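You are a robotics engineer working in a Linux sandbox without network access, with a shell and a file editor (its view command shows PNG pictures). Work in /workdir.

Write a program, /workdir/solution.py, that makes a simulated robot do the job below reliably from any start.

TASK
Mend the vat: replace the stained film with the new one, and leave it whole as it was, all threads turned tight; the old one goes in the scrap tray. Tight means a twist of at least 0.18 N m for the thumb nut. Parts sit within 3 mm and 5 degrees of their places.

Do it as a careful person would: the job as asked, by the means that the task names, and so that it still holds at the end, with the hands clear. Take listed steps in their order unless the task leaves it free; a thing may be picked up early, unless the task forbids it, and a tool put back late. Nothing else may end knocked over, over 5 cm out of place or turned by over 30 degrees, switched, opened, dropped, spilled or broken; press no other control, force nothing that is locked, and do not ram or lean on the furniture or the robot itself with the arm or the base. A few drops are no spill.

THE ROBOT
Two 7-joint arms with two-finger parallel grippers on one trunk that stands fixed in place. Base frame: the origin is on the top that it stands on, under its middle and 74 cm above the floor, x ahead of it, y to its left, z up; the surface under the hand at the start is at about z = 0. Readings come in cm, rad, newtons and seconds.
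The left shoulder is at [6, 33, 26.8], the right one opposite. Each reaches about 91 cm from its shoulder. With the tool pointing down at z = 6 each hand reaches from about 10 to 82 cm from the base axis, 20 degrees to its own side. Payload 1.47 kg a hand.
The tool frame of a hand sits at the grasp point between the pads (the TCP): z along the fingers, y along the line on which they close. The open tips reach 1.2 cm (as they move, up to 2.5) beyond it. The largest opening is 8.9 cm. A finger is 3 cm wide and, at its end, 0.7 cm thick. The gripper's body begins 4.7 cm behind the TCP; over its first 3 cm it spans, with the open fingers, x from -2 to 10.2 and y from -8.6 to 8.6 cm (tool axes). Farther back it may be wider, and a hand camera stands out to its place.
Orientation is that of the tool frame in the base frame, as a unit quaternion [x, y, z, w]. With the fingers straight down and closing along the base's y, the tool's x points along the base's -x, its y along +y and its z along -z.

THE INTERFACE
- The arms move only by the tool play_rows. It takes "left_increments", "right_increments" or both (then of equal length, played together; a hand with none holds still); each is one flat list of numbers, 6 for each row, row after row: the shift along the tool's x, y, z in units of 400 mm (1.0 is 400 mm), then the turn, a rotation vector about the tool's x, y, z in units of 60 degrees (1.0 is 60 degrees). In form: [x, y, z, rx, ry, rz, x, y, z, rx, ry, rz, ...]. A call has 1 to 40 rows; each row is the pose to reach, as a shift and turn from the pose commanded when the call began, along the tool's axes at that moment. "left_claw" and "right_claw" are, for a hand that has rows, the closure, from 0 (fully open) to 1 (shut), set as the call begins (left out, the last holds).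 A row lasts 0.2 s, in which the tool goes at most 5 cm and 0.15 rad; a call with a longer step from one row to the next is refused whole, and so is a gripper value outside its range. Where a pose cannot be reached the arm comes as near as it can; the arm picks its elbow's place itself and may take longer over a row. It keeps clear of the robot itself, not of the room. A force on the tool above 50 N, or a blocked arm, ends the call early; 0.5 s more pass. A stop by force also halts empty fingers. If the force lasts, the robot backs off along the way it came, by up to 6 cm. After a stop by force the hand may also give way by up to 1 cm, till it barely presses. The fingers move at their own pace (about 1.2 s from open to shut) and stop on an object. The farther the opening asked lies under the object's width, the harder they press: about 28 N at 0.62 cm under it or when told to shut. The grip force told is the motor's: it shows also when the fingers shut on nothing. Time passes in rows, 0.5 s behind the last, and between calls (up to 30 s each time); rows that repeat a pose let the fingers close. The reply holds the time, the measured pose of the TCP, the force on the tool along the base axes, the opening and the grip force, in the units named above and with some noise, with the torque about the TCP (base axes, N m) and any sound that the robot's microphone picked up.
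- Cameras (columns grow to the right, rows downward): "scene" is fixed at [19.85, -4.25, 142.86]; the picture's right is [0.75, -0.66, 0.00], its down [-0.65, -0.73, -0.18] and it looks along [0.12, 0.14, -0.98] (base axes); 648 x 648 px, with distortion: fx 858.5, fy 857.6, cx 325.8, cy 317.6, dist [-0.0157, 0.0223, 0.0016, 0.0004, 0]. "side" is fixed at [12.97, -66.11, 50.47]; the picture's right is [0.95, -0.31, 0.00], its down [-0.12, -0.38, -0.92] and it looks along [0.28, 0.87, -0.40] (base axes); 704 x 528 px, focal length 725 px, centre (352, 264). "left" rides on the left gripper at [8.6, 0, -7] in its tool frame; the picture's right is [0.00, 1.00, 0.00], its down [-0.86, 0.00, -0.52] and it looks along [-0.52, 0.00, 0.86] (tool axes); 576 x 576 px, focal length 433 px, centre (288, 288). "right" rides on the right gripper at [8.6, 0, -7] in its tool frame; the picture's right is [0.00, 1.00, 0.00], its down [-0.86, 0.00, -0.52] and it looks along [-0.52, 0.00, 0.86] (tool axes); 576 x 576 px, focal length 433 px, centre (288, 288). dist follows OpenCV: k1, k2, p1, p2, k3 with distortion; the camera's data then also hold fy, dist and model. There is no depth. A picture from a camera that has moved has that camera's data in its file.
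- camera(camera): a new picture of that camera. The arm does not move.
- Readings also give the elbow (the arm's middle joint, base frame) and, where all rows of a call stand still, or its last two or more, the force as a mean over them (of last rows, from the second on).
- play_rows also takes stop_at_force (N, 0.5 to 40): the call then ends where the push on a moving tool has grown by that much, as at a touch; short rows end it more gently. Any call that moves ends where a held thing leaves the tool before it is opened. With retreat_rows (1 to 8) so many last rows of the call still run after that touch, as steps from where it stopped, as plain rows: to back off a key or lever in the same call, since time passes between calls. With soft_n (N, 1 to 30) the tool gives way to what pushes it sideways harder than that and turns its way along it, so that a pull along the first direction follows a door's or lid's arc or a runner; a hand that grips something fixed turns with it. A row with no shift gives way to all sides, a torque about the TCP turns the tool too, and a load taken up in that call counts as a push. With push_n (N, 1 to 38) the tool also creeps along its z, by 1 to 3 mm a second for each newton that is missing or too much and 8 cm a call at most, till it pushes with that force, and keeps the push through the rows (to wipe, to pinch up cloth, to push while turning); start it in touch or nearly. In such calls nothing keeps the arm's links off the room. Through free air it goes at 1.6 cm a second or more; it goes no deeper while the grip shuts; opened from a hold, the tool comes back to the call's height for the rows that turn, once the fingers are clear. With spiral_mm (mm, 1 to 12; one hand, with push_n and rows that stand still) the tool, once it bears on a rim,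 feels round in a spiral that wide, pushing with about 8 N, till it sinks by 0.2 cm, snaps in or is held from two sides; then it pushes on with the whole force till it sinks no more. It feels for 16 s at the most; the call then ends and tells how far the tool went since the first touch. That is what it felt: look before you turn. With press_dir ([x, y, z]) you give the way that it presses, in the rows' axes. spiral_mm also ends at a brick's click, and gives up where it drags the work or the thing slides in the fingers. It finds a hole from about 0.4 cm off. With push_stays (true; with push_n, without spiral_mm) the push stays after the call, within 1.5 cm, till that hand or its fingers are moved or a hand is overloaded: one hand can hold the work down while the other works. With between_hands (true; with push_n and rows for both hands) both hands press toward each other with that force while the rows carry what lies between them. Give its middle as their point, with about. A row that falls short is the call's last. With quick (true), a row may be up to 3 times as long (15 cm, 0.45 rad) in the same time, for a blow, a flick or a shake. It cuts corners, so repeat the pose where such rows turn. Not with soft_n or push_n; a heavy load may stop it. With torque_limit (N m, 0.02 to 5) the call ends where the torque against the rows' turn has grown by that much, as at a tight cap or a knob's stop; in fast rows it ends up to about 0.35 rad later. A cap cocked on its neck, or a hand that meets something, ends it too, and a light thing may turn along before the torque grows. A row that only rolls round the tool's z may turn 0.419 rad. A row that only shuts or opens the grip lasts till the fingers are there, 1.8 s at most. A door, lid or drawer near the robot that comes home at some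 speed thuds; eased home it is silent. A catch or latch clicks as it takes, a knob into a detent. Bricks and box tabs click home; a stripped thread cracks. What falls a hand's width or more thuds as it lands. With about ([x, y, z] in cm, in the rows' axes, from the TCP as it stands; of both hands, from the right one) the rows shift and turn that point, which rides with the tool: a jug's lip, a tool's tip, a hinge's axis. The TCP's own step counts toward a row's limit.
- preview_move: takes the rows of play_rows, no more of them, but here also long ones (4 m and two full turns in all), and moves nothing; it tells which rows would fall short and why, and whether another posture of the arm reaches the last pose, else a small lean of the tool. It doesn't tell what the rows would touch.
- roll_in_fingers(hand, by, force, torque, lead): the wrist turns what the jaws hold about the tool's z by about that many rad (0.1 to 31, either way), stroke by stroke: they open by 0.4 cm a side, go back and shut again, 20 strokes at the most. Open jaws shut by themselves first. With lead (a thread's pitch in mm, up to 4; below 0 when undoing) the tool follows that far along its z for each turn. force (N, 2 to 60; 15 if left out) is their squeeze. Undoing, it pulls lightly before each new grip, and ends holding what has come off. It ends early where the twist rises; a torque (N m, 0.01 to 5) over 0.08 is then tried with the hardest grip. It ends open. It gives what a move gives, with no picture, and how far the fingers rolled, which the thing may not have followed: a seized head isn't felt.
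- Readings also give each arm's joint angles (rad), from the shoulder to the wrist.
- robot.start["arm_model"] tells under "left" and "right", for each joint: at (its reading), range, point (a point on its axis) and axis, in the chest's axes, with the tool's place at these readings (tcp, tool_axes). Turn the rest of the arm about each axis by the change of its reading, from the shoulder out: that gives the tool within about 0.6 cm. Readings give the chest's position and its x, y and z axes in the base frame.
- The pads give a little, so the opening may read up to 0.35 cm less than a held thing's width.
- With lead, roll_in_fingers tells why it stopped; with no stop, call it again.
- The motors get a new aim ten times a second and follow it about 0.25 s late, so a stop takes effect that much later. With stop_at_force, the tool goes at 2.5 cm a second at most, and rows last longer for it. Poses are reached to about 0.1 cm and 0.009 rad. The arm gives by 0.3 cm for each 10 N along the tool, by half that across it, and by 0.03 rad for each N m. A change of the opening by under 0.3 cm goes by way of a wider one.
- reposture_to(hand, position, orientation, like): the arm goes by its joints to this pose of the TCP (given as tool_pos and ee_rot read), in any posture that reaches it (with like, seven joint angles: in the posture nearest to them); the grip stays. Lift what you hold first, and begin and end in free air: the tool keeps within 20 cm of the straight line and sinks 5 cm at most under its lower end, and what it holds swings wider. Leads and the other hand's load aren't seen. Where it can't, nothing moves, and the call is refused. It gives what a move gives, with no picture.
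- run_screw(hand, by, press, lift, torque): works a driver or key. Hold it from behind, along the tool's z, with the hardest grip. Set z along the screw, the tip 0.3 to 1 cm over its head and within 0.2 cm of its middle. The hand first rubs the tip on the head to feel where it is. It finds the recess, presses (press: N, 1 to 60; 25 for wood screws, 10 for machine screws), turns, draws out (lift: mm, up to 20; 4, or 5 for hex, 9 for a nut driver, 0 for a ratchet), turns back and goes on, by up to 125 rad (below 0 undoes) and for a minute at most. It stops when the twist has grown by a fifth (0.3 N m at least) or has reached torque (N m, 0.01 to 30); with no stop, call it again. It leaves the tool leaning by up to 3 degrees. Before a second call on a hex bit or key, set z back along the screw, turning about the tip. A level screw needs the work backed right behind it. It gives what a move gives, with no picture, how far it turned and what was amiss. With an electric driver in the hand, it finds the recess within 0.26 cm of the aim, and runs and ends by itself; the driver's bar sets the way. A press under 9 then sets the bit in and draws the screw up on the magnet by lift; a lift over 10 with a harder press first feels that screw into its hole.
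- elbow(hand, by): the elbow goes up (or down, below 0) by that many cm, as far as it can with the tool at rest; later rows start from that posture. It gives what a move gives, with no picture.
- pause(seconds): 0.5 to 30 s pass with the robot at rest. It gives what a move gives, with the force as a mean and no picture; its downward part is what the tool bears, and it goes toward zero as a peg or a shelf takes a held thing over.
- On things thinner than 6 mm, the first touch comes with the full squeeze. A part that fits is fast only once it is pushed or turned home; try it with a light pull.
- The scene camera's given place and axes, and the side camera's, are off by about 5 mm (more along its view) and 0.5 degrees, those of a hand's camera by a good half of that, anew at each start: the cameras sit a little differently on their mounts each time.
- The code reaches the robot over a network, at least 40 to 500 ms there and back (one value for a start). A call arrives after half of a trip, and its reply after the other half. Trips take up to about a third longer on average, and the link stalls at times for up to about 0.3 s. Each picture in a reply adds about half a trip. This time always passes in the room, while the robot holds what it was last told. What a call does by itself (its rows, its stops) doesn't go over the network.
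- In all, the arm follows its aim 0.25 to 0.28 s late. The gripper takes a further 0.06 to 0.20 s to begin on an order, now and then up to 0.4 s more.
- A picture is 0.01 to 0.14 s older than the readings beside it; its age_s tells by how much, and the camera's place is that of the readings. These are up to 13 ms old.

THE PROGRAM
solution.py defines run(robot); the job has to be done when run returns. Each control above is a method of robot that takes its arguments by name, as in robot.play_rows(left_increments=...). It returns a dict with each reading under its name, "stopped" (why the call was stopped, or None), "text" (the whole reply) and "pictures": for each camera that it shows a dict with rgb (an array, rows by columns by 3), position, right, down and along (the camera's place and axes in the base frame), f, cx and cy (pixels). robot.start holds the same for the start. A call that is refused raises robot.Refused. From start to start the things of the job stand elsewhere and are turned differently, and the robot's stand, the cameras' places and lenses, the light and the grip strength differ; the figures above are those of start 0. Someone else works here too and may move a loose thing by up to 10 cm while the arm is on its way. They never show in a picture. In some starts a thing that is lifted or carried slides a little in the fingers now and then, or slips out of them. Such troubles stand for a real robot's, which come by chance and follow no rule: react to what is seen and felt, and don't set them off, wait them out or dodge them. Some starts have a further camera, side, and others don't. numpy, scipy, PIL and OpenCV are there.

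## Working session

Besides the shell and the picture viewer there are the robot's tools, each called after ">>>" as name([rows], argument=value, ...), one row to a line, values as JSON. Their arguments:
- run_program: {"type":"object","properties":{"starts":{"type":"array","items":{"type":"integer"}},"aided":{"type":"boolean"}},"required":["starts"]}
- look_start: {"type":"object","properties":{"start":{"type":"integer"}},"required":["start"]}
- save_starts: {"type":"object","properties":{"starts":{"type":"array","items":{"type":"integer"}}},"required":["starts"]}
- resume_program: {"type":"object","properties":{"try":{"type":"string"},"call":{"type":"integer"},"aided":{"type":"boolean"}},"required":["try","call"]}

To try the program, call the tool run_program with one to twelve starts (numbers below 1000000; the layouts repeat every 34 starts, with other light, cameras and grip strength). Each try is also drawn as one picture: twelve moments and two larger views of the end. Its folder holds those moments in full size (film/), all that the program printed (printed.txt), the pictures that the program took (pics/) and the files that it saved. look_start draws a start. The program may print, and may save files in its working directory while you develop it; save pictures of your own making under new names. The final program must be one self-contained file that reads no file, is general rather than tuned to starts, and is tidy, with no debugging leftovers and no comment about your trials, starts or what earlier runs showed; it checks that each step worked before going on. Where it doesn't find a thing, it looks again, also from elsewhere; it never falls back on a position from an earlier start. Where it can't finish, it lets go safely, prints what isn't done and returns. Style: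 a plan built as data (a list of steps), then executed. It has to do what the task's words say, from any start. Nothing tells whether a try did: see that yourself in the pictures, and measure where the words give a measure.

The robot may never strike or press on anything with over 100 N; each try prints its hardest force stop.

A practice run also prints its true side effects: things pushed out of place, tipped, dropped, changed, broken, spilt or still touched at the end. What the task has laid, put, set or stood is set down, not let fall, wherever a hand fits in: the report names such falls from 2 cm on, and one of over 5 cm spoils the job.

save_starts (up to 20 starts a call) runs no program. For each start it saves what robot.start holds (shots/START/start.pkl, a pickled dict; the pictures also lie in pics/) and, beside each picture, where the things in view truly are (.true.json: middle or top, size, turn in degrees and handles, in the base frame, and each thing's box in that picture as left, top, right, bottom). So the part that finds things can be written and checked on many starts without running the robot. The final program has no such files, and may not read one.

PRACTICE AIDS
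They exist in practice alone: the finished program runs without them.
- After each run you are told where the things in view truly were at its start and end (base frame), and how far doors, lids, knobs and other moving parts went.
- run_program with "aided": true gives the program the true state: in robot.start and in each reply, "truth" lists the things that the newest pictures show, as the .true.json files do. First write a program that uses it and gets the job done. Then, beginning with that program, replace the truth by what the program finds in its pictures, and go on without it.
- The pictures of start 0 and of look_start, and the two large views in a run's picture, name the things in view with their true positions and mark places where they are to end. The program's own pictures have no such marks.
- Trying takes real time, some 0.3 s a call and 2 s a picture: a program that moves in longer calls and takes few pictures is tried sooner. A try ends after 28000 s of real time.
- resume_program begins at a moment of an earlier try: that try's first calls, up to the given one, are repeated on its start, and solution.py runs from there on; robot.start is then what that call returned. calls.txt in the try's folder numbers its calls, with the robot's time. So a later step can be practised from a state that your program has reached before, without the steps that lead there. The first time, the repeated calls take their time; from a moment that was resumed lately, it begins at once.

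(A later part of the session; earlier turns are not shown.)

View /workdir/v/sc0.jpg

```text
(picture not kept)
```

```bash
cd /workdir; cat > lib0.py <<'E'
import numpy as np, cv2, pickle
from scipy.spatial.transform import Rotation as Rot

def down(yaw, pitch=0.0):
    """tool pointing down; yaw (deg) about base z; yaw 0: tool x = -base x"""
    R = Rot.from_euler('z', yaw, degrees=True) * Rot.from_quat([0, 1, 0, 0]) * Rot.from_euler('y', pitch, degrees=True)
    return R

class Arm:
    def __init__(s, robot, name):
        s.r = robot; s.n = name; s.last = robot.start; s.sync()
    def sync(s):
        s.p = np.array(s.last[s.n + '_tool_pos'], float); s.R = Rot.from_quat(s.last[s.n + '_ee_rot'])
    def get(s, k): return s.last[s.n + '_' + k]
    def rows(s, p, R, step=4.0, astep=0.13, nmin=1):
        d = s.R.inv().apply(np.array(p, float) - s.p); rv = (s.R.inv() * R).as_rotvec()
        n = int(max(nmin, np.ceil(np.linalg.norm(d) / step), np.ceil(np.linalg.norm(rv) / astep)))
        return [list(d * (i / n) / 40) + list(rv * (i / n) / (np.pi / 3)) for i in range(1, n + 1)]
    def move(s, p, R=None, claw=None, step=4.0, hold=0, show=True, **kw):
        R = s.R if R is None else R
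        rows = s.rows(p, R, step)
        rows += [rows[-1]] * hold
        assert len(rows) <= 40, len(rows)
        a = {s.n + '_increments': [float(v) for r in rows for v in r]}
        if claw is not None: a[s.n + '_claw'] = claw
        s.last = s.r.play_rows(**a, **kw)
        s.sync()
        if show: s.show('move', p)
        return s.last
    def show(s, tag, p=None):
        print(tag, s.n, None if p is None else np.round(p, 2), '->', s.get('tool_pos'), 'F', s.get('ft_force'), 'T', s.get('torque'), 'op', s.get('opening'), s.get('gripper_force'), 'J', s.get('joint angles'), 'stop', s.last['stopped'], 't', s.last['t'])
    def snap(s, name, cam=None):
        r = s.r.camera(camera=cam or s.n)
        pic = r['pictures'][cam or s.n]
        pickle.dump(dict(pic=pic, p=r.get(s.n + '_tool_pos'), q=r.get(s.n + '_ee_rot'), truth=r.get('truth')), open(name + '.pkl', 'wb'))
        return r
def thing(truth, name):
    return [t for t in truth if t['name'] == name and 'centre' in t]
E
cat > mk.sh <<'E'
#!/bin/bash
cat lib0.py $1 > solution.py
E
chmod +x mk.sh
cat > e1.py <<'E'
def run(robot):
    T = robot.start['truth']
    if isinstance(T, dict): print(T.keys()); T = T['things']
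    print(T)
    vat = thing(T, 'vat foot')[0]; c = np.array(vat['centre']); yaw = vat['yaw']
    A = Arm(robot, 'right'); L = Arm(robot, 'left')
    r = L.move([35, 40, 32])
    print(r['text']); print(r.keys(), r['pictures'].keys())
    def view(target, yawd, dist, pitch, name):
        R = down(yawd, pitch)
        along = R.apply([-0.5184, 0, 0.8551]); cam = np.array(target) - along * dist
        p = cam - R.apply([8.6, 0, -7])
        A.move(p, R, hold=1)
        r = A.snap(name)
        return r
    c[2] = 3
    r = view(c, 0, 32, 31, 'a'); print(r['text'])
    view(c, yaw + 90, 28, 31, 'b')
    view(c, yaw + 90, 24, 0, 'c')
    u = np.array([np.cos(np.radians(yaw)), np.sin(np.radians(yaw)), 0])
    view(c + 9 * u, yaw + 90, 18, 0, 'd')
    view(c - 9 * u, yaw + 90, 18, 0, 'e')
    view(c - 9 * u, yaw + 90, 20, -20, 'f')
    nf = thing(T, 'new film')[0]
    A.move(A.p + [0, 0, 12])
    view(nf['centre'], 0, 28, 31, 'g')
    view(nf['centre'], 0, 22, 0, 'h')
E
./mk.sh e1.py
```

```text
(no output)
```

>>> run_program(starts=[32], aided=true)

```text
start 32: the program ran to its end; ended at 18 s after 18 calls; force stops 0; side effects: none; picture: runs/003_start32/film.png
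truly, at the start (base frame, cm): vat foot middle [34.0, -8.3, 2.5], turned -82.0 degrees; new film middle [37.0, -33.1, 0.5], turned -16.0 degrees; seal frame middle [34.0, -8.3, 2.2], turned -82.0 degrees; vat wall middle [34.0, -8.3, 4.0], turned -82.0 degrees; thumb nut middle [32.7, 0.6, 5.3], turned -82.0 degrees; thumb nut middle [35.2, -17.2, 5.3], turned -82.0 degrees; stained film middle [34.0, -8.3, 1.4], turned -82.0 degrees; scrap tray top [34.6, 19.5, 0.4], turned 0.0 degrees; vat leaflet middle [60.9, -3.8, 13.3], turned -94.0 degrees; scrap tray middle [34.6, 19.5, 1.3], turned 0.0 degrees; radar scanner middle [39.4, -49.5, 0.8], turned -93.0 degrees
truly, at the end (base frame, cm): vat foot middle [34.0, -8.3, 2.5], turned -82.0 degrees; new film middle [37.0, -33.1, 0.5], turned -16.0 degrees; seal frame middle [34.0, -8.3, 2.2], turned -82.0 degrees; vat wall middle [34.0, -8.3, 4.0], turned -82.0 degrees; thumb nut middle [32.7, 0.6, 5.3], turned -82.0 degrees; thumb nut middle [35.2, -17.2, 5.3], turned -82.0 degrees; stained film middle [34.0, -8.3, 1.4], turned -82.0 degrees; scrap tray top [34.6, 19.5, 0.4], turned 0.0 degrees; radar scanner middle [39.4, -49.5, 0.8], turned -93.0 degrees; towing post middle [25.6, -50.5, 1.4], turned -86.0 degrees; deckhouse middle [47.1, -58.0, 1.7], turned -91.0 degrees; vent cap middle [28.3, 57.0, 1.3], turned -90.0 degrees; charcoal cartridge middle [36.8, 63.0, 2.9], turned -90.0 degrees; scrap tray middle [34.6, 19.5, 1.3], turned 0.0 degrees; battery pack middle [18.8, 57.0, 1.1], turned -101.0 degrees; vat leaflet middle [60.9, -3.8, 13.3], turned -94.0 degrees
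54]
right_ee_rot: [-0.001, 1.0, 0.0, 0.0]
right_ft_force: [-0.8, -0.2, -0.8]
right_torque: [0.01, 0.02, 0.01]
right_opening: 8.88
right_gripper_force: 0.1
right_joint angles: [1.457, -0.325, -0.911, 2.155, -0.274, 1.203, -2.47]
right_elbow: [9.36, -39.9, 55.52]
left joints allow a turn about the tool's z of: [1.222, -6.283]
chest position: [-0.01, 0.0, 26.8]
chest axes: [[1.0, 0.0001, 0.0], [-0.0001, 1.0, 0.0], [0.0, 0.0, 1.0]]
dict_keys(['stopped', 'text', 't', 'left_tool_pos', 'left_ee_rot', 'left_ft_force', 'left_torque', 'left_opening', 'left_gripper_force', 'left_joint angles', 'left_elbow', 'right_tool_pos', 'right_ee_rot', 'right_ft_force', 'right_torque', 'right_opening', 'right_gripper_force', 'right_joint angles', 'right_elbow', "left joints allow a turn about the tool's z of", 'chest position', 'chest axes', 'truth', 'pictures']) dict_keys([])
move right [37.64 -8.3  24.57] -> [37.67, -8.4, 24.55] F [0.0, 0.6, 0.5] T [-0.01, -0.03, -0.02] op 8.88 0.1 J [1.438, 0.26, -1.042, 1.806, 0.41, 1.726, -2.833] stop None t 3.9
taken
move right [37.62 -7.79 20.57] -> [37.59, -7.68, 20.62] F [0.7, -0.4, 0.2] T [0.01, 0.03, 0.0] op 8.88 0.0 J [1.431, 0.36, -1.005, 1.822, 0.417, 1.676, -2.985] stop None t 5.1
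move right [30.2  -8.83 16.52] -> [30.2, -8.79, 16.62] F [0.5, 0.2, -0.1] T [0.0, 0.05, -0.02] op 8.88 0.1 J [1.559, -0.48, -0.747, 2.567, -0.382, 0.972, -2.185] stop None t 7.0
move right [ 34.53 -17.31  11.39] -> [34.66, -17.37, 11.22] F [-0.1, -0.4, 0.5] T [-0.01, 0.01, 0.04] op 8.88 0.1 J [1.401, -0.475, -0.934, 2.688, -0.529, 0.82, -2.377] stop None t 8.4
move right [32.02  0.51 11.39] -> [31.77, 0.52, 11.44] F [0.0, -0.7, 0.2] T [0.01, -0.02, 0.01] op 8.88 0.1 J [1.826, 0.028, -0.911, 2.379, 0.033, 0.747, -2.391] stop None t 10.3
move right [27.68 -0.1  11.89] -> [27.66, -0.1, 11.92] F [-0.4, 0.1, 0.2] T [0.04, 0.03, 0.02] op 8.88 0.0 J [1.74, -0.216, -0.67, 2.62, -0.764, 0.616, -1.595] stop None t 11.8
move right [27.66 -0.1  23.92] -> [27.82, -0.12, 23.72] F [-0.2, -0.7, -0.9] T [0.02, -0.01, -0.01] op 8.88 0.0 J [1.796, -0.487, -0.597, 2.449, -0.681, 1.042, -1.712] stop None t 13.2
move right [ 40.66 -33.1   18.07] -> [40.67, -33.07, 18.17] F [0.4, -0.7, -1.0] T [0.01, 0.0, -0.01] op 8.88 0.1 J [1.827, -0.73, -1.574, 2.019, -0.501, 1.707, -2.609] stop None t 15.8
move right [ 34.2  -33.1   12.31] -> [34.12, -33.15, 12.34] F [-0.3, 0.8, 0.0] T [-0.01, -0.01, 0.01] op 8.88 0.0 J [1.072, -1.0, -1.073, 2.765, -0.918, 1.206, -2.419] stop None t 17.7
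```

```bash
cd /workdir; ls -R runs/003_start32 | head -50; head -c 3500 runs/003_start32/printed.txt; cat runs/003_start32/calls.txt | cut -c1-200 | head; python3 -c "
import pickle,cv2,numpy as np
ims=[pickle.load(open(f'runs/003_start32/{n}.pkl','rb'))['pic']['rgb'][:,:,::-1] for n in 'abcdefgh']
cv2.imwrite('v/a.png',np.vstack([np.hstack(ims[:3]),np.hstack(ims[3:6]),np.hstack(ims[6:]+[ims[0]*0])]))
"
```

```text
runs/003_start32:
a.pkl
b.pkl
c.pkl
calls.txt
d.pkl
e.pkl
f.pkl
film
film.png
g.pkl
h.pkl
pics
printed.txt
solution.py

runs/003_start32/film:
00_0s.png
01_0s.png
02_5s.png
03_5s.png
04_5s.png
05_10s.png
06_10s.png
07_16s.png
08_16s.png
09_16s.png
10_18s.png
11_18s.png

runs/003_start32/pics:
000_left.json
000_left.png
000_right.json
000_right.png
000_scene.json
000_scene.png
000_side.json
000_side.png
003_right.json
003_right.png
006_right.json
006_right.png
008_right.json
008_right.png
010_right.json
010_right.png
013_right.json
013_right.png
015_right.json
[{'name': 'vat foot', 'centre': [34.0, -8.3, 2.5], 'size': [20.6, 10.4, 5.0], 'yaw': -82.0, 'tilt': 0, 'foot_top_z': [0.0, 5.0]}, {'name': 'new film', 'centre': [37.0, -33.1, 0.5], 'size': [20.6, 9.6, 0.9], 'yaw': -16.0, 'tilt': 0, 'foot_top_z': [0.0, 0.9]}, {'name': 'seal frame', 'centre': [34.0, -8.3, 2.2], 'size': [20.6, 9.4, 0.9], 'yaw': -82.0, 'tilt': 0, 'foot_top_z': [1.8, 2.7]}, {'name': 'vat wall', 'centre': [34.0, -8.3, 4.0], 'size': [20.6, 9.2, 2.6], 'yaw': -82.0, 'tilt': 0, 'foot_top_z': [2.7, 5.3]}, {'name': 'thumb nut', 'centre': [32.7, 0.6, 5.3], 'size': [2.7, 2.7, 3.5], 'yaw': -82.0, 'tilt': 0, 'foot_top_z': [3.6, 7.1]}, {'name': 'thumb nut', 'centre': [35.2, -17.2, 5.3], 'size': [2.7, 2.7, 3.5], 'yaw': -82.0, 'tilt': 0, 'foot_top_z': [3.6, 7.1]}, {'name': 'stained film', 'centre': [34.0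, -8.3, 1.4], 'size': [20.6, 9.6, 0.9], 'yaw': -82.0, 'tilt': 0, 'foot_top_z': [0.9, 1.8]}, {'name': 'scrap tray', 'top': [34.6, 19.5, 0.4], 'size': [25.2, 14.2], 'yaw': 0.0}, {'name': 'vat leaflet', 'centre': [60.9, -3.8, 13.3], 'size': [42.0, 19.3, 26.5], 'yaw': -94.0, 'tilt': 0, 'foot_top_z': [0.0, 26.5]}, {'name': 'scrap tray', 'centre': [34.6, 19.5, 1.3], 'size': [26.0, 15.0, 2.6], 'yaw': 0.0, 'tilt': 0, 'foot_top_z': [0.0, 2.6]}, {'name': 'radar scanner', 'centre': [39.4, -49.5, 0.8], 'size': [1.4, 3.8, 1.6], 'yaw': -93.0, 'tilt': 0, 'foot_top_z': [0.0, 1.6]}]
move left [35 40 32] -> [34.93, 40.12, 32.15] F [0.2, 0.1, 0.1] T [0.0, 0.03, -0.01] op 8.9 0.0 J [0.826, -0.901, -0.672, 2.288, -0.51, 1.625, -2.805] stop None t 2.1
t: 2.1
left_tool_pos: [34.93, 40.12, 32.15]
left_ee_rot: [-0.001, 1.0, -0.001, 0.0]
left_ft_force: [0.2, 0.1, 0.1]
left_torque: [0.0, 0.03, -0.01]
left_opening: 8.9
left_gripper_force: 0.0
left_joint angles: [0.826, -0.901, -0.672, 2.288, -0.51, 1.625, -2.805]
left_elbow: [-5.42, 50.08, 48.16]
right_tool_pos: [43.76, -15.06, 25.54]
right_ee_rot: [-0.001, 1.0, 0.0, 0.0]
right_ft_force: [-0.8, -0.2, -0.8]
right_torque: [0.01, 0.02, 0.01]
right_opening: 8.88
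right_gripper_force: 0.1
right_joint angles: [1.457, -0.325, -0.911, 2.155, -0.274, 1.203, -2.47]
right_elbow: [9.36, -39.9, 55.52]
left joints allow a turn about the tool's z of: [1.222, -6.283]
chest position: [-0.01, 0.0, 26.8]
chest axes: [[1.0, 0.0001, 0.0], [-0.0001, 1.0, 0.0], [0.0, 0.0, 1.0]]
dict_keys(['stopped', 'text', 't', 'left_tool_pos', 'left_ee_rot', 'left_ft_force', 'left_torque', 'left_opening', 'left_gripper_force', 'left_joint angles', 'left_elbow', 'right_tool_pos', 'right_ee_rot', 'right_ft_force', 'right_torque', 'right_opening', 'right_gripper_force', 'right_joint angles', 'right_elbow', "left joints allow a turn about the tool's z of", 'chest position', 'chest axes', 'truth', 'pictures']) dict_keys([])
move right [37.64 -8.3  24.57] -> [37.67, -8.4, 24.55] F [0.0, 0.6, 0.5] T [-0.01, -0.03, -0.02] op 8.88 0.1 J [1.438, 0.26, -1.042, 1.806, 0.41, 1.726, -2.833] stop None t 3.9
taken
move right [37.62 -7.79 20.57] -> [37.59, -7.68, 20.62] F [0.7, -0.4, 0.2] T [0.01, 0.03, 0.0] op 8.88 0.0 J [1.431, 0.36, -1.005, 1.822, 0.417, 1.676, -2.985] stop None t 5.1
move right [30.2  -8.83 16.52] -> [30.2, -8.79, 16.62] F [0.5, 0.2, -0.1] T [0.0, 0.05, -0.02] op 8.88 0.1 J [1.559, -0.48, -0.747, 2.567, -0.382, 0.972, -2.185] stop None t 7.0
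move right [ 34.53 -17.31  11.39] -> [34.66, -17.37, 11.22] F [-0.1, -0.4, 0.5] T [-0.01, 0.01, 0.04] op 8.88 0.1 J [1.401, -0.475, -0.934, 2.688, -0.529, 0.82, -2.377] stop None t 8.4
move right [32.02  0.51 11.31 2.1 s play_rows
2 3.9 s play_rows
3 3.9 s camera
4 5.1 s play_rows
5 5.2 s camera
6 7.0 s play_rows
7 7.0 s camera
8 8.4 s play_rows
9 8.5 s camera
10 10.3 s play_rows
```

View /workdir/v/a.png

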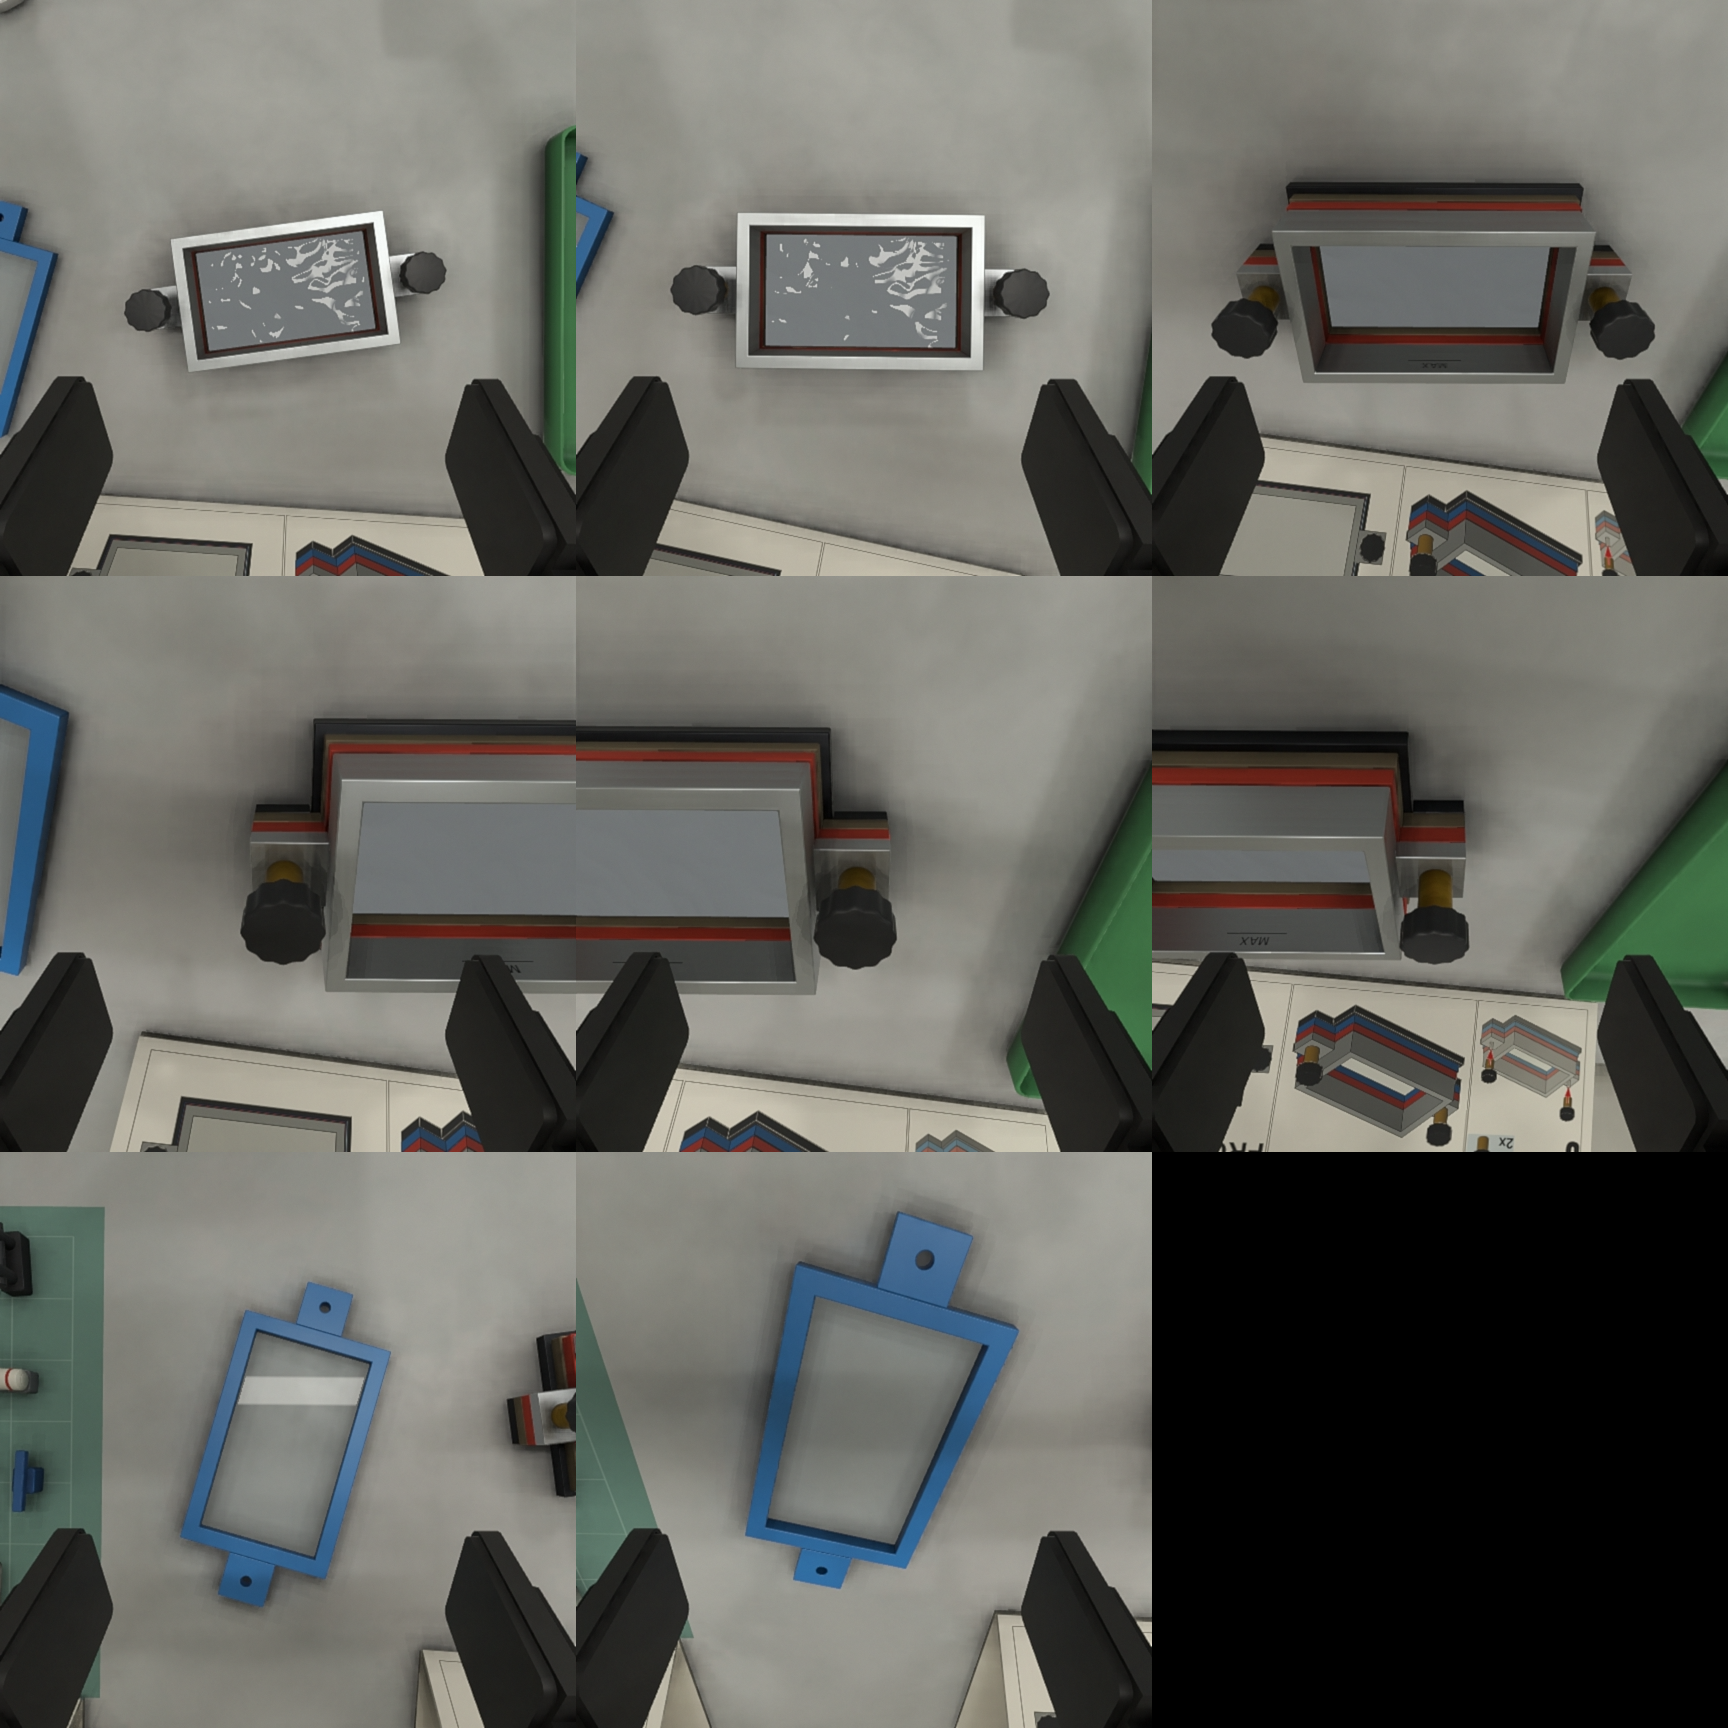

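```bash
cd /workdir; cat > e2.py <<'E'
def short(r):
    return ' | '.join(l for l in r['text'].split('\n') if not l.startswith(('left_','chest','right_elbow')))
def run(robot):
    T = robot.start['truth']
    vat = thing(T, 'vat foot')[0]; c = np.array(vat['centre']); yaw = vat['yaw']
    A = Arm(robot, 'right'); L = Arm(robot, 'left')
    L.move([35, 40, 32])
    A.move([20, -12, 20], down(0))
    for i in range(4): A.move([20, -12, 6], down(0), hold=1); print(A.get('ee_rot'))
    for claw in (0, 0.3, 0.55, 0.7, 0.8, 0.89, 1.0):
        A.move([20, -12, 3.5], down(0), claw=claw, hold=4, show=False)
        r = A.move([20, -12, 0.5], down(0), step=0.15, stop_at_force=3)
        if claw == 0: print(short(r))
        A.move([20, -12, 3.5], down(0), show=False)
    A.move([20, -12, 14], down(0), claw=0.5)
    n = np.array(thing(T, 'thumb nut')[1]['centre'])
    A.move([n[0], n[1], 14], down(yaw + 90))
    for i in range(2): A.move([n[0], n[1], 8.1], down(yaw + 90), hold=1)
    A.snap('a')
    r = robot.roll_in_fingers(hand='right', by=-6.28, force=30, torque=0.6, lead=-1.0); print(short(r)); A.last = r; A.sync(); print(thing(r.get('truth', []), 'thumb nut'))
    r = A.snap('b'); print(thing(r['truth'], 'thumb nut'), thing(r['truth'], 'vat foot'))
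E
./mk.sh e2.py
```

```text
(no output)
```

>>> run_program(starts=[32], aided=true)

```text
start 32: the program ran to its end; ended at 83 s after 34 calls; force stops 0; side effects: none; picture: runs/004_start32/film.png
truly, at the start (base frame, cm): vat foot middle [34.0, -8.3, 2.5], turned -82.0 degrees; new film middle [37.0, -33.1, 0.5], turned -16.0 degrees; seal frame middle [34.0, -8.3, 2.2], turned -82.0 degrees; vat wall middle [34.0, -8.3, 4.0], turned -82.0 degrees; thumb nut middle [32.7, 0.6, 5.3], turned -82.0 degrees; thumb nut middle [35.2, -17.2, 5.3], turned -82.0 degrees; stained film middle [34.0, -8.3, 1.4], turned -82.0 degrees; scrap tray top [34.6, 19.5, 0.4], turned 0.0 degrees; vat leaflet middle [60.9, -3.8, 13.3], turned -94.0 degrees; scrap tray middle [34.6, 19.5, 1.3], turned 0.0 degrees; radar scanner middle [39.4, -49.5, 0.8], turned -93.0 degrees
truly, at the end (base frame, cm): vat foot middle [33.9, -8.4, 2.5], turned -82.0 degrees; new film middle [37.0, -33.1, 0.5], turned -16.0 degrees; seal frame middle [33.9, -8.4, 2.3], turned -82.0 degrees; vat wall middle [33.9, -8.4, 4.0], turned -82.0 degrees; thumb nut middle [32.7, 0.6, 5.3], turned -82.0 degrees; thumb nut middle [35.1, -17.3, 5.4], turned -82.0 degrees; stained film middle [33.9, -8.4, 1.4], turned -82.0 degrees; scrap tray top [34.6, 19.5, 0.4], turned 0.0 degrees; vat leaflet middle [60.9, -3.8, 13.3], turned -94.0 degrees; radar scanner middle [39.4, -49.5, 0.8], turned -93.0 degrees; towing post middle [25.6, -50.5, 1.4], turned -86.0 degrees; vent cap middle [28.3, 57.0, 1.3], turned -90.0 degrees; charcoal cartridge middle [36.8, 63.0, 2.9], turned -90.0 degrees; scrap tray middle [34.6, 19.5, 1.3], turned 0.0 degrees; battery pack middle [18.8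, 57.0, 1.1], turned -101.0 degrees; deckhouse middle [47.1, -58.0, 1.7], turned -91.0 degrees
he commanded pose now lies on the row's line, as far along as the tool got t 34.3
move right [ 20.  -12.    0.5] -> [19.97, -12.05, 2.52] F [0.6, 0.2, -0.3] T [-0.05, -0.01, -0.03] op 1.01 0.1 J [1.403, -0.258, -0.532, 3.005, -0.337, 0.384, -1.943] stop stopped in row 8 (right hand): the force on the tool changed by as much as was asked; the commanded pose now lies on the row's line, as far along as the tool got t 39.0
move right [ 20.  -12.    0.5] -> [19.96, -12.03, 2.45] F [-0.6, -0.3, 1.0] T [-0.02, 0.02, 0.02] op 0.02 22.4 J [1.398, -0.253, -0.524, 3.005, -0.342, 0.379, -1.932] stop stopped in row 10 (right hand): the force on the tool changed by as much as was asked; the commanded pose now lies on the row's line, as far along as the tool got t 43.9
move right [ 20 -12  14] -> [20.03, -11.95, 14.05] F [0.4, -0.5, 0.1] T [-0.02, 0.01, -0.02] op 4.45 0.1 J [1.346, -0.731, -0.386, 2.885, -0.311, 0.97, -1.911] stop None t 45.8
move right [ 35.2 -17.2  14. ] -> [35.28, -17.45, 14.08] F [-0.4, -0.4, -0.4] T [0.01, -0.05, -0.01] op 4.45 0.0 J [1.29, -0.478, -0.799, 2.634, -0.429, 0.906, -2.447] stop None t 47.6
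move right [ 35.2 -17.2   8.1] -> [35.18, -16.92, 7.93] F [-0.2, 0.1, 0.2] T [-0.03, -0.01, 0.03] op 4.45 0.1 J [1.372, -0.274, -0.915, 2.707, -0.37, 0.637, -2.508] stop None t 48.7
move right [ 35.2 -17.2   8.1] -> [35.2, -17.14, 8.15] F [-0.2, -0.6, -0.6] T [0.0, 0.02, 0.0] op 4.45 0.1 J [1.36, -0.288, -0.911, 2.709, -0.38, 0.646, -2.506] stop None t 49.7
t: 83.0 | right_tool_pos: [35.07, -17.29, 8.22] | right_ee_rot: [-0.071, 0.997, -0.002, -0.003] | right_ft_force: [0.0, -0.3, -0.7] | right_mean force: [0.07, -0.15, -0.05] | right_torque: [0.0, 0.02, 0.01] | right_opening: 4.05 | right_gripper_force: 0.1 | right_joint angles: [1.276, -0.267, -0.822, 2.71, -0.326, 0.648, -2.546] | fingers rolled: -6.283 | strokes: 3
[{'name': 'thumb nut', 'centre': [32.7, 0.6, 5.3], 'size': [2.7, 2.7, 3.5], 'yaw': -82.0, 'tilt': 0, 'foot_top_z': [3.6, 7.1]}, {'name': 'thumb nut', 'centre': [35.1, -17.3, 5.4], 'size': [2.7, 2.7, 3.5], 'yaw': -82.0, 'tilt': 0, 'foot_top_z': [3.7, 7.2]}]
[{'name': 'thumb nut', 'centre': [32.7, 0.6, 5.3], 'size': [2.7, 2.7, 3.5], 'yaw': -82.0, 'tilt': 0, 'foot_top_z': [3.6, 7.1]}, {'name': 'thumb nut', 'centre': [35.1, -17.3, 5.4], 'size': [2.7, 2.7, 3.5], 'yaw': -82.0, 'tilt': 0, 'foot_top_z': [3.7, 7.2]}] [{'name': 'vat foot', 'centre': [33.9, -8.4, 2.5], 'size': [20.6, 10.4, 5.0], 'yaw': -82.0, 'tilt': 0, 'foot_top_z': [0.0, 5.0]}]
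```

```bash
cd /workdir; cut -c1-420 runs/004_start32/printed.txt | sed 's/stopped in row.*tool got/STOP/' | head -20
```

```text
move left [35 40 32] -> [34.98, 40.11, 32.15] F [0.2, 0.1, 0.1] T [0.0, 0.03, -0.01] op 8.9 0.0 J [0.826, -0.899, -0.672, 2.286, -0.51, 1.623, -2.805] stop None t 2.8
move right [ 20 -12  20] -> [20.02, -12.22, 20.01] F [-1.2, -0.1, 0.1] T [0.0, 0.03, 0.02] op 8.88 0.1 J [1.391, -0.84, -0.361, 2.758, -0.29, 1.204, -1.892] stop None t 4.7
move right [ 20 -12   6] -> [19.92, -11.76, 5.93] F [0.8, -0.1, 0.8] T [-0.01, -0.03, 0.02] op 8.88 0.1 J [1.386, -0.44, -0.503, 2.985, -0.375, 0.581, -1.899] stop None t 6.3
[0.0, 1.0, 0.001, -0.002]
move right [ 20 -12   6] -> [20.0, -11.99, 6.07] F [0.4, 0.0, -0.1] T [-0.02, -0.03, -0.02] op 8.88 0.1 J [1.375, -0.456, -0.503, 2.99, -0.382, 0.59, -1.902] stop None t 7.3
[0.0, 1.0, 0.002, -0.002]
move right [ 20 -12   6] -> [20.0, -11.97, 6.07] F [-0.9, 0.4, 0.0] T [-0.01, 0.01, 0.04] op 8.88 0.1 J [1.375, -0.45, -0.494, 2.986, -0.386, 0.595, -1.892] stop None t 8.2
[0.0, 1.0, -0.003, 0.001]
move right [ 20 -12   6] -> [19.99, -12.04, 5.94] F [-0.2, 0.7, 0.5] T [-0.01, 0.01, 0.0] op 8.88 0.0 J [1.374, -0.452, -0.503, 2.993, -0.384, 0.583, -1.902] stop None t 9.2
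[0.0, 1.0, 0.002, -0.001]
move right [ 20.  -12.    0.5] -> [20.03, -12.04, 1.25] F [0.8, -0.3, 2.2] T [0.06, 0.02, -0.05] op 8.88 0.2 J [1.436, -0.18, -0.557, 3.005, -0.33, 0.304, -1.939] stop STOP t 14.8
t: 14.8 | right_tool_pos: [20.03, -12.04, 1.25] | right_ee_rot: [0.0, 1.0, -0.001, 0.001] | right_ft_force: [0.8, -0.3, 2.2] | right_torque: [0.06, 0.02, -0.05] | right_opening: 8.88 | right_gripper_force: 0.2 | right_joint angles: [1.436, -0.18, -0.557, 3.005, -0.33, 0.304, -1.939] | right joints allow a turn about the tool's z of: [5.411, -1.745] | stopped in row 17 (right hand): the force on the tool changed by as
move right [ 20.  -12.    0.5] -> [19.95, -12.01, 2.09] F [0.4, 0.4, -0.7] T [-0.04, 0.01, 0.0] op 6.21 0.1 J [1.412, -0.232, -0.536, 3.007, -0.351, 0.354, -1.923] stop STOP t 20.2
move right [ 20.  -12.    0.5] -> [20.0, -12.09, 2.42] F [0.0, -0.3, 0.4] T [-0.01, 0.02, -0.04] op 3.98 0.1 J [1.396, -0.257, -0.529, 3.011, -0.363, 0.374, -1.92] stop STOP t 25.1
move right [ 20.  -12.    0.5] -> [19.94, -11.99, 2.52] F [0.3, 0.8, 0.9] T [0.01, -0.02, 0.03] op 2.68 0.1 J [1.403, -0.258, -0.529, 3.005, -0.349, 0.382, -1.927] stop STOP t 29.7
move right [ 20.  -12.    0.5] -> [20.05, -11.98, 2.55] F [-0.2, -1.1, 0.0] T [0.0, 0.0, 0.0] op 1.79 0.1 J [1.395, -0.257, -0.52, 3.005, -0.358, 0.38, -1.918] stop STOP t 34.3
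move right [ 20.  -12.    0.5] -> [19.97, -12.05, 2.52] F [0.6, 0.2, -0.3] T [-0.05, -0.01, -0.03] op 1.01 0.1 J [1.403, -0.258, -0.532, 3.005, -0.337, 0.384, -1.943] stop STOP t 39.0
move right [ 20.  -12.    0.5] -> [19.96, -12.03, 2.45] F [-0.6, -0.3, 1.0] T [-0.02, 0.02, 0.02] op 0.02 22.4 J [1.398, -0.253, -0.524, 3.005, -0.342, 0.379, -1.932] stop STOP t 43.9
move right [ 20 -12  14] -> [20.03, -11.95, 14.05] F [0.4, -0.5, 0.1] T [-0.02, 0.01, -0.02] op 4.45 0.1 J [1.346, -0.731, -0.386, 2.885, -0.311, 0.97, -1.911] stop None t 45.8
move right [ 35.2 -17.2  14. ] -> [35.28, -17.45, 14.08] F [-0.4, -0.4, -0.4] T [0.01, -0.05, -0.01] op 4.45 0.0 J [1.29, -0.478, -0.799, 2.634, -0.429, 0.906, -2.447] stop None t 47.6
```

```bash
cd /workdir; cat > e3.py <<'E'
def short(r):
    return ' | '.join(l for l in r['text'].split('\n') if not l.startswith(('left_','chest','right_elbow')))
def run(robot):
    A = Arm(robot, 'right'); L = Arm(robot, 'left')
    for i in range(4):
        r = robot.roll_in_fingers(hand='right', by=-31, force=15, lead=-1.0); print(short(r)); A.last = r; A.sync(); print(thing(r.get('truth', []), 'thumb nut')[-1], thing(r['truth'], 'vat foot')[0]['centre'])
        if r['right_opening'] < 3: break
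    A.snap('a')
    A.move(A.p + [0, 0, 3])
    r = A.snap('b'); print(thing(r['truth'], 'thumb nut'), thing(r['truth'], 'vat foot'))
    print(short(robot.pause(seconds=3)))
E
./mk.sh e3.py
```

```text
(no output)
```

>>> resume_program(try="004_start32", call=34, aided=true)

```text
start 32: the program ran to its end; ended at 235 s after 6 calls; force stops 0; side effects: vat nut1 is still touched; picture: runs/005_start32/film.png
truly, at the start (base frame, cm): vat foot middle [34.0, -8.3, 2.5], turned -82.0 degrees; new film middle [37.0, -33.1, 0.5], turned -16.0 degrees; seal frame middle [34.0, -8.3, 2.2], turned -82.0 degrees; vat wall middle [34.0, -8.3, 4.0], turned -82.0 degrees; thumb nut middle [32.7, 0.6, 5.3], turned -82.0 degrees; thumb nut middle [35.2, -17.2, 5.3], turned -82.0 degrees; stained film middle [34.0, -8.3, 1.4], turned -82.0 degrees; scrap tray top [34.6, 19.5, 0.4], turned 0.0 degrees; vat leaflet middle [60.9, -3.8, 13.3], turned -94.0 degrees; scrap tray middle [34.6, 19.5, 1.3], turned 0.0 degrees; radar scanner middle [39.4, -49.5, 0.8], turned -93.0 degrees
truly, at the end (base frame, cm): vat foot middle [33.7, -8.5, 2.5], turned -84.0 degrees; new film middle [37.0, -33.1, 0.5], turned -16.0 degrees; seal frame middle [33.7, -8.5, 2.3], turned -84.0 degrees; vat wall middle [33.7, -8.5, 4.0], turned -84.0 degrees; thumb nut middle [32.7, 0.4, 5.3], turned -84.0 degrees; thumb nut middle [34.7, -17.5, 9.4], turned -40.0 degrees; stained film middle [33.7, -8.5, 1.4], turned -84.0 degrees; scrap tray top [34.6, 19.5, 0.4], turned 0.0 degrees; vat leaflet middle [60.9, -3.8, 13.3], turned -94.0 degrees; radar scanner middle [39.4, -49.5, 0.8], turned -93.0 degrees; vent cap middle [28.3, 57.0, 1.3], turned -90.0 degrees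; towing post middle [25.6, -50.5, 1.4], turned -86.0 degrees; charcoal cartridge middle [36.8, 63.0, 2.9], turned -90.0 degrees; scrap tray middle [34.6, 19.5, 1.3], turned 0.0 degrees; battery pack middle [18.8, 57.0, 1.1], turned -101.0 degrees; deckhouse middle [47.1, -58.0, 1.7], turned -91.0 degrees
t: 157.8 | right_tool_pos: [34.83, -17.38, 8.41] | right_ee_rot: [-0.409, 0.912, -0.008, 0.0] | right_ft_force: [-0.3, -0.4, -0.5] | right_mean force: [-0.08, 0.2, -0.1] | right_torque: [0.03, -0.01, -0.03] | right_opening: 4.02 | right_gripper_force: 0.1 | right_joint angles: [1.503, -0.387, -1.059, 2.705, -0.555, 0.714, -3.067] | fingers rolled: -16.406 | strokes: 6
{'name': 'thumb nut', 'centre': [34.9, -17.3, 5.7], 'size': [2.7, 2.7, 3.5], 'yaw': 140.0, 'tilt': 0, 'foot_top_z': [4.0, 7.5]} [33.8, -8.4, 2.5]
t: 230.1 | right_tool_pos: [34.7, -17.49, 9.07] | right_ee_rot: [-0.415, 0.91, -0.004, -0.004] | right_ft_force: [-0.4, -0.8, -0.9] | right_torque: [0.02, -0.03, 0.01] | right_opening: 2.69 | right_gripper_force: 28.1 | right_joint angles: [1.592, -0.501, -1.15, 2.688, -0.665, 0.803, -3.002] | fingers rolled: -15.708 | strokes: 6 | stopped: it has come off its thread and is still held
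{'name': 'thumb nut', 'centre': [34.7, -17.5, 6.4], 'size': [2.7, 2.7, 3.5], 'yaw': -40.0, 'tilt': 1, 'foot_top_z': [4.6, 8.2]} [33.7, -8.5, 2.5]
move right [ 34.7  -17.49  12.07] -> [34.62, -17.42, 12.11] F [0.9, -0.1, -1.1] T [-0.02, 0.01, 0.01] op 2.69 28.0 J [1.576, -0.63, -1.079, 2.651, -0.695, 0.96, -2.958] stop None t 231.1
[{'name': 'thumb nut', 'centre': [32.7, 0.4, 5.3], 'size': [2.7, 2.7, 3.5], 'yaw': -84.0, 'tilt': 0, 'foot_top_z': [3.6, 7.1]}, {'name': 'thumb nut', 'centre': [34.7, -17.4, 9.4], 'size': [2.7, 2.7, 3.5], 'yaw': -40.0, 'tilt': 1, 'foot_top_z': [7.7, 11.2]}] [{'name': 'vat foot', 'centre': [33.7, -8.5, 2.5], 'size': [20.6, 10.4, 5.0], 'yaw': -84.0, 'tilt': 0, 'foot_top_z': [0.0, 5.0]}]
t: 234.8 | right_tool_pos: [34.65, -17.49, 12.08] | right_ee_rot: [-0.415, 0.91, -0.004, -0.004] | right_ft_force: [0.2, 0.8, -0.3] | right_mean force: [-0.05, -0.1, -0.26] | right_torque: [0.05, 0.01, -0.01] | right_opening: 2.69 | right_gripper_force: 27.4 | right_joint angles: [1.574, -0.628, -1.082, 2.649, -0.693, 0.96, -2.962]
```

```bash
cd /workdir; cat > e4.py <<'E'
import time
def short(r):
    return ' | '.join(l for l in r['text'].split('\n') if not l.startswith(('left_','chest','right_elbow')))
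def prev(A, poses):
    rows = []
    for p, R in poses:
        d = A.R.inv().apply(np.array(p, float) - A.p); rv = (A.R.inv() * R).as_rotvec()
        rows += list(d / 40) + list(rv / (np.pi / 3))
    t = time.time()
    r = A.r.preview_move(**{A.n + '_increments': [float(v) for v in rows]})
    return r, time.time() - t
def run(robot):
    A = Arm(robot, 'right'); L = Arm(robot, 'left')
    L.move([35, 40, 32])
    A.move([35, -25, 22], down(0))
    r, dt = prev(A, [([30, -33, 10], down(0)), ([30, -33, 2.8], down(0))]); print(dt, r)
    for yaw in (0, -90, -170):
        r, dt = prev(A, [([34, -33, 12], down(yaw))] + [([x, -33, 2.8], down(yaw)) for x in (34, 30, 28, 27, 26, 25, 24, 23, 22, 20, 18)]); print(yaw, dt, r['text'])
    for yaw in (0, -90, -170):
        r, dt = prev(A, [([24, -10, 12], down(yaw))] + [([x, -x, 8], down(yaw)) for x in (14, 12, 11, 10, 9, 8, 7, 6)]); print(yaw, dt, r['text'])
    A.move([35, -15, 25], down(-120))
    A.move([30, -12, 25], down(-200, -40)); A.snap('a')
    A.move([30, -12, 25], down(-200, -70)); A.snap('b')
E
./mk.sh e4.py
```

```text
(no output)
```

>>> run_program(starts=[32])

```text
start 32: the program ran to its end; ended at 13 s after 14 calls; force stops 0; side effects: none; picture: runs/006_start32/film.png
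truly, at the start (base frame, cm): vat foot middle [34.0, -8.3, 2.5], turned -82.0 degrees; new film middle [37.0, -33.1, 0.5], turned -16.0 degrees; seal frame middle [34.0, -8.3, 2.2], turned -82.0 degrees; vat wall middle [34.0, -8.3, 4.0], turned -82.0 degrees; thumb nut middle [32.7, 0.6, 5.3], turned -82.0 degrees; thumb nut middle [35.2, -17.2, 5.3], turned -82.0 degrees; stained film middle [34.0, -8.3, 1.4], turned -82.0 degrees; scrap tray top [34.6, 19.5, 0.4], turned 0.0 degrees; vat leaflet middle [60.9, -3.8, 13.3], turned -94.0 degrees; scrap tray middle [34.6, 19.5, 1.3], turned 0.0 degrees; radar scanner middle [39.4, -49.5, 0.8], turned -93.0 degrees
truly, at the end (base frame, cm): vat foot middle [34.0, -8.3, 2.5], turned -82.0 degrees; new film middle [37.0, -33.1, 0.5], turned -16.0 degrees; seal frame middle [34.0, -8.3, 2.2], turned -82.0 degrees; vat wall middle [34.0, -8.3, 4.0], turned -82.0 degrees; thumb nut middle [32.7, 0.6, 5.3], turned -82.0 degrees; thumb nut middle [35.2, -17.2, 5.3], turned -82.0 degrees; stained film middle [34.0, -8.3, 1.4], turned -82.0 degrees; scrap tray top [34.6, 19.5, 0.4], turned 0.0 degrees; vat leaflet middle [60.9, -3.8, 13.3], turned -94.0 degrees; vent cap middle [28.3, 57.0, 1.3], turned -90.0 degrees; charcoal cartridge middle [36.8, 63.0, 2.9], turned -90.0 degrees; scrap tray middle [34.6, 19.5, 1.3], turned 0.0 degrees; battery pack middle [18.8, 57.0, 1.1], turned -101.0 degrees
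move left [35 40 32] -> [34.97, 40.13, 32.18] F [0.2, 0.1, 0.1] T [0.0, 0.03, -0.01] op 8.9 0.0 J [0.827, -0.899, -0.674, 2.286, -0.51, 1.625, -2.806] stop None t 2.0
move right [ 35 -25  22] -> [35.11, -25.1, 21.94] F [-1.2, -0.1, 0.3] T [0.0, 0.03, 0.02] op 8.88 0.1 J [1.133, -0.803, -0.721, 2.564, -0.52, 1.274, -2.396] stop None t 3.4
0.15752005577087402 {'stopped': None, 'text': 'every row is in reach', 'every row is in reach': '', 'pictures': {}}
0 0.4424464702606201 right hand would fall short: row 8, 9, 10, 11, 12 (row 8: the arm would meet the robot's body; short by 1.0 cm and 0.0 rad; no clear posture reaches the last pose from here)
-90 0.7101893424987793 right hand would fall short: row 9, 10, 11, 12 (row 9: joint 4 at its end (1 is at the shoulder); short by 0.9 cm and 0.0 rad; no clear posture reaches the last pose from here)
-170 1.0231168270111084 right hand would fall short: row 9, 10, 11, 12 (row 9: joint 4 at its end (1 is at the shoulder); short by 1.0 cm and 0.0 rad; no clear posture reaches the last pose from here; it does with the tool turned by [-0.052, 0.262, 0.0] rad about the base axes)
0 0.20691704750061035 every row is in reach
-90 0.2321183681488037 every row is in reach
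-170 0.2559621334075928 every row is in reach
move right [ 35 -15  25] -> [34.9, -14.97, 25.0] F [-0.2, -0.7, 0.5] T [-0.03, 0.03, 0.0] op 8.88 0.1 J [0.829, -0.463, -0.234, 2.403, -0.112, 1.199, -0.386] stop None t 7.7
move right [ 30 -12  25] -> [30.09, -11.95, 25.05] F [0.3, 0.4, -0.4] T [0.01, 0.0, 0.01] op 8.88 0.0 J [0.651, -0.136, -0.265, 2.175, 0.422, 1.635, 0.654] stop None t 10.7
move right [ 30 -12  25] -> [29.99, -11.95, 25.08] F [0.3, 0.1, -0.2] T [-0.02, 0.02, -0.01] op 8.88 0.1 J [0.548, 0.234, -0.333, 1.988, 0.642, 2.037, 0.464] stop None t 12.5
```

```bash
cd /workdir; head -c 5000 runs/006*/printed.txt
```

```text
move left [35 40 32] -> [34.97, 40.13, 32.18] F [0.2, 0.1, 0.1] T [0.0, 0.03, -0.01] op 8.9 0.0 J [0.827, -0.899, -0.674, 2.286, -0.51, 1.625, -2.806] stop None t 2.0
move right [ 35 -25  22] -> [35.11, -25.1, 21.94] F [-1.2, -0.1, 0.3] T [0.0, 0.03, 0.02] op 8.88 0.1 J [1.133, -0.803, -0.721, 2.564, -0.52, 1.274, -2.396] stop None t 3.4
0.15752005577087402 {'stopped': None, 'text': 'every row is in reach', 'every row is in reach': '', 'pictures': {}}
0 0.4424464702606201 right hand would fall short: row 8, 9, 10, 11, 12 (row 8: the arm would meet the robot's body; short by 1.0 cm and 0.0 rad; no clear posture reaches the last pose from here)
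-90 0.7101893424987793 right hand would fall short: row 9, 10, 11, 12 (row 9: joint 4 at its end (1 is at the shoulder); short by 0.9 cm and 0.0 rad; no clear posture reaches the last pose from here)
-170 1.0231168270111084 right hand would fall short: row 9, 10, 11, 12 (row 9: joint 4 at its end (1 is at the shoulder); short by 1.0 cm and 0.0 rad; no clear posture reaches the last pose from here; it does with the tool turned by [-0.052, 0.262, 0.0] rad about the base axes)
0 0.20691704750061035 every row is in reach
-90 0.2321183681488037 every row is in reach
-170 0.2559621334075928 every row is in reach
move right [ 35 -15  25] -> [34.9, -14.97, 25.0] F [-0.2, -0.7, 0.5] T [-0.03, 0.03, 0.0] op 8.88 0.1 J [0.829, -0.463, -0.234, 2.403, -0.112, 1.199, -0.386] stop None t 7.7
move right [ 30 -12  25] -> [30.09, -11.95, 25.05] F [0.3, 0.4, -0.4] T [0.01, 0.0, 0.01] op 8.88 0.0 J [0.651, -0.136, -0.265, 2.175, 0.422, 1.635, 0.654] stop None t 10.7
move right [ 30 -12  25] -> [29.99, -11.95, 25.08] F [0.3, 0.1, -0.2] T [-0.02, 0.02, -0.01] op 8.88 0.1 J [0.548, 0.234, -0.333, 1.988, 0.642, 2.037, 0.464] stop None t 12.5
```

```bash
cd /workdir; python3 -c "
import pickle,cv2,numpy as np
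ims=[pickle.load(open(f'runs/006_start32/{n}.pkl','rb'))['pic']['rgb'][:,:,::-1] for n in 'ab']
f=cv2.imread('runs/006_start32/film/11_13s.png') if 0 else None
import glob
f=cv2.imread(sorted(glob.glob('runs/006_start32/film/*'))[-1]); print(f.shape)
f=cv2.resize(f,(int(f.shape[1]*576/f.shape[0]),576))
cv2.imwrite('v/a.jpg',np.hstack(ims+[f]))
"
```

```text
(400, 640, 3)
```

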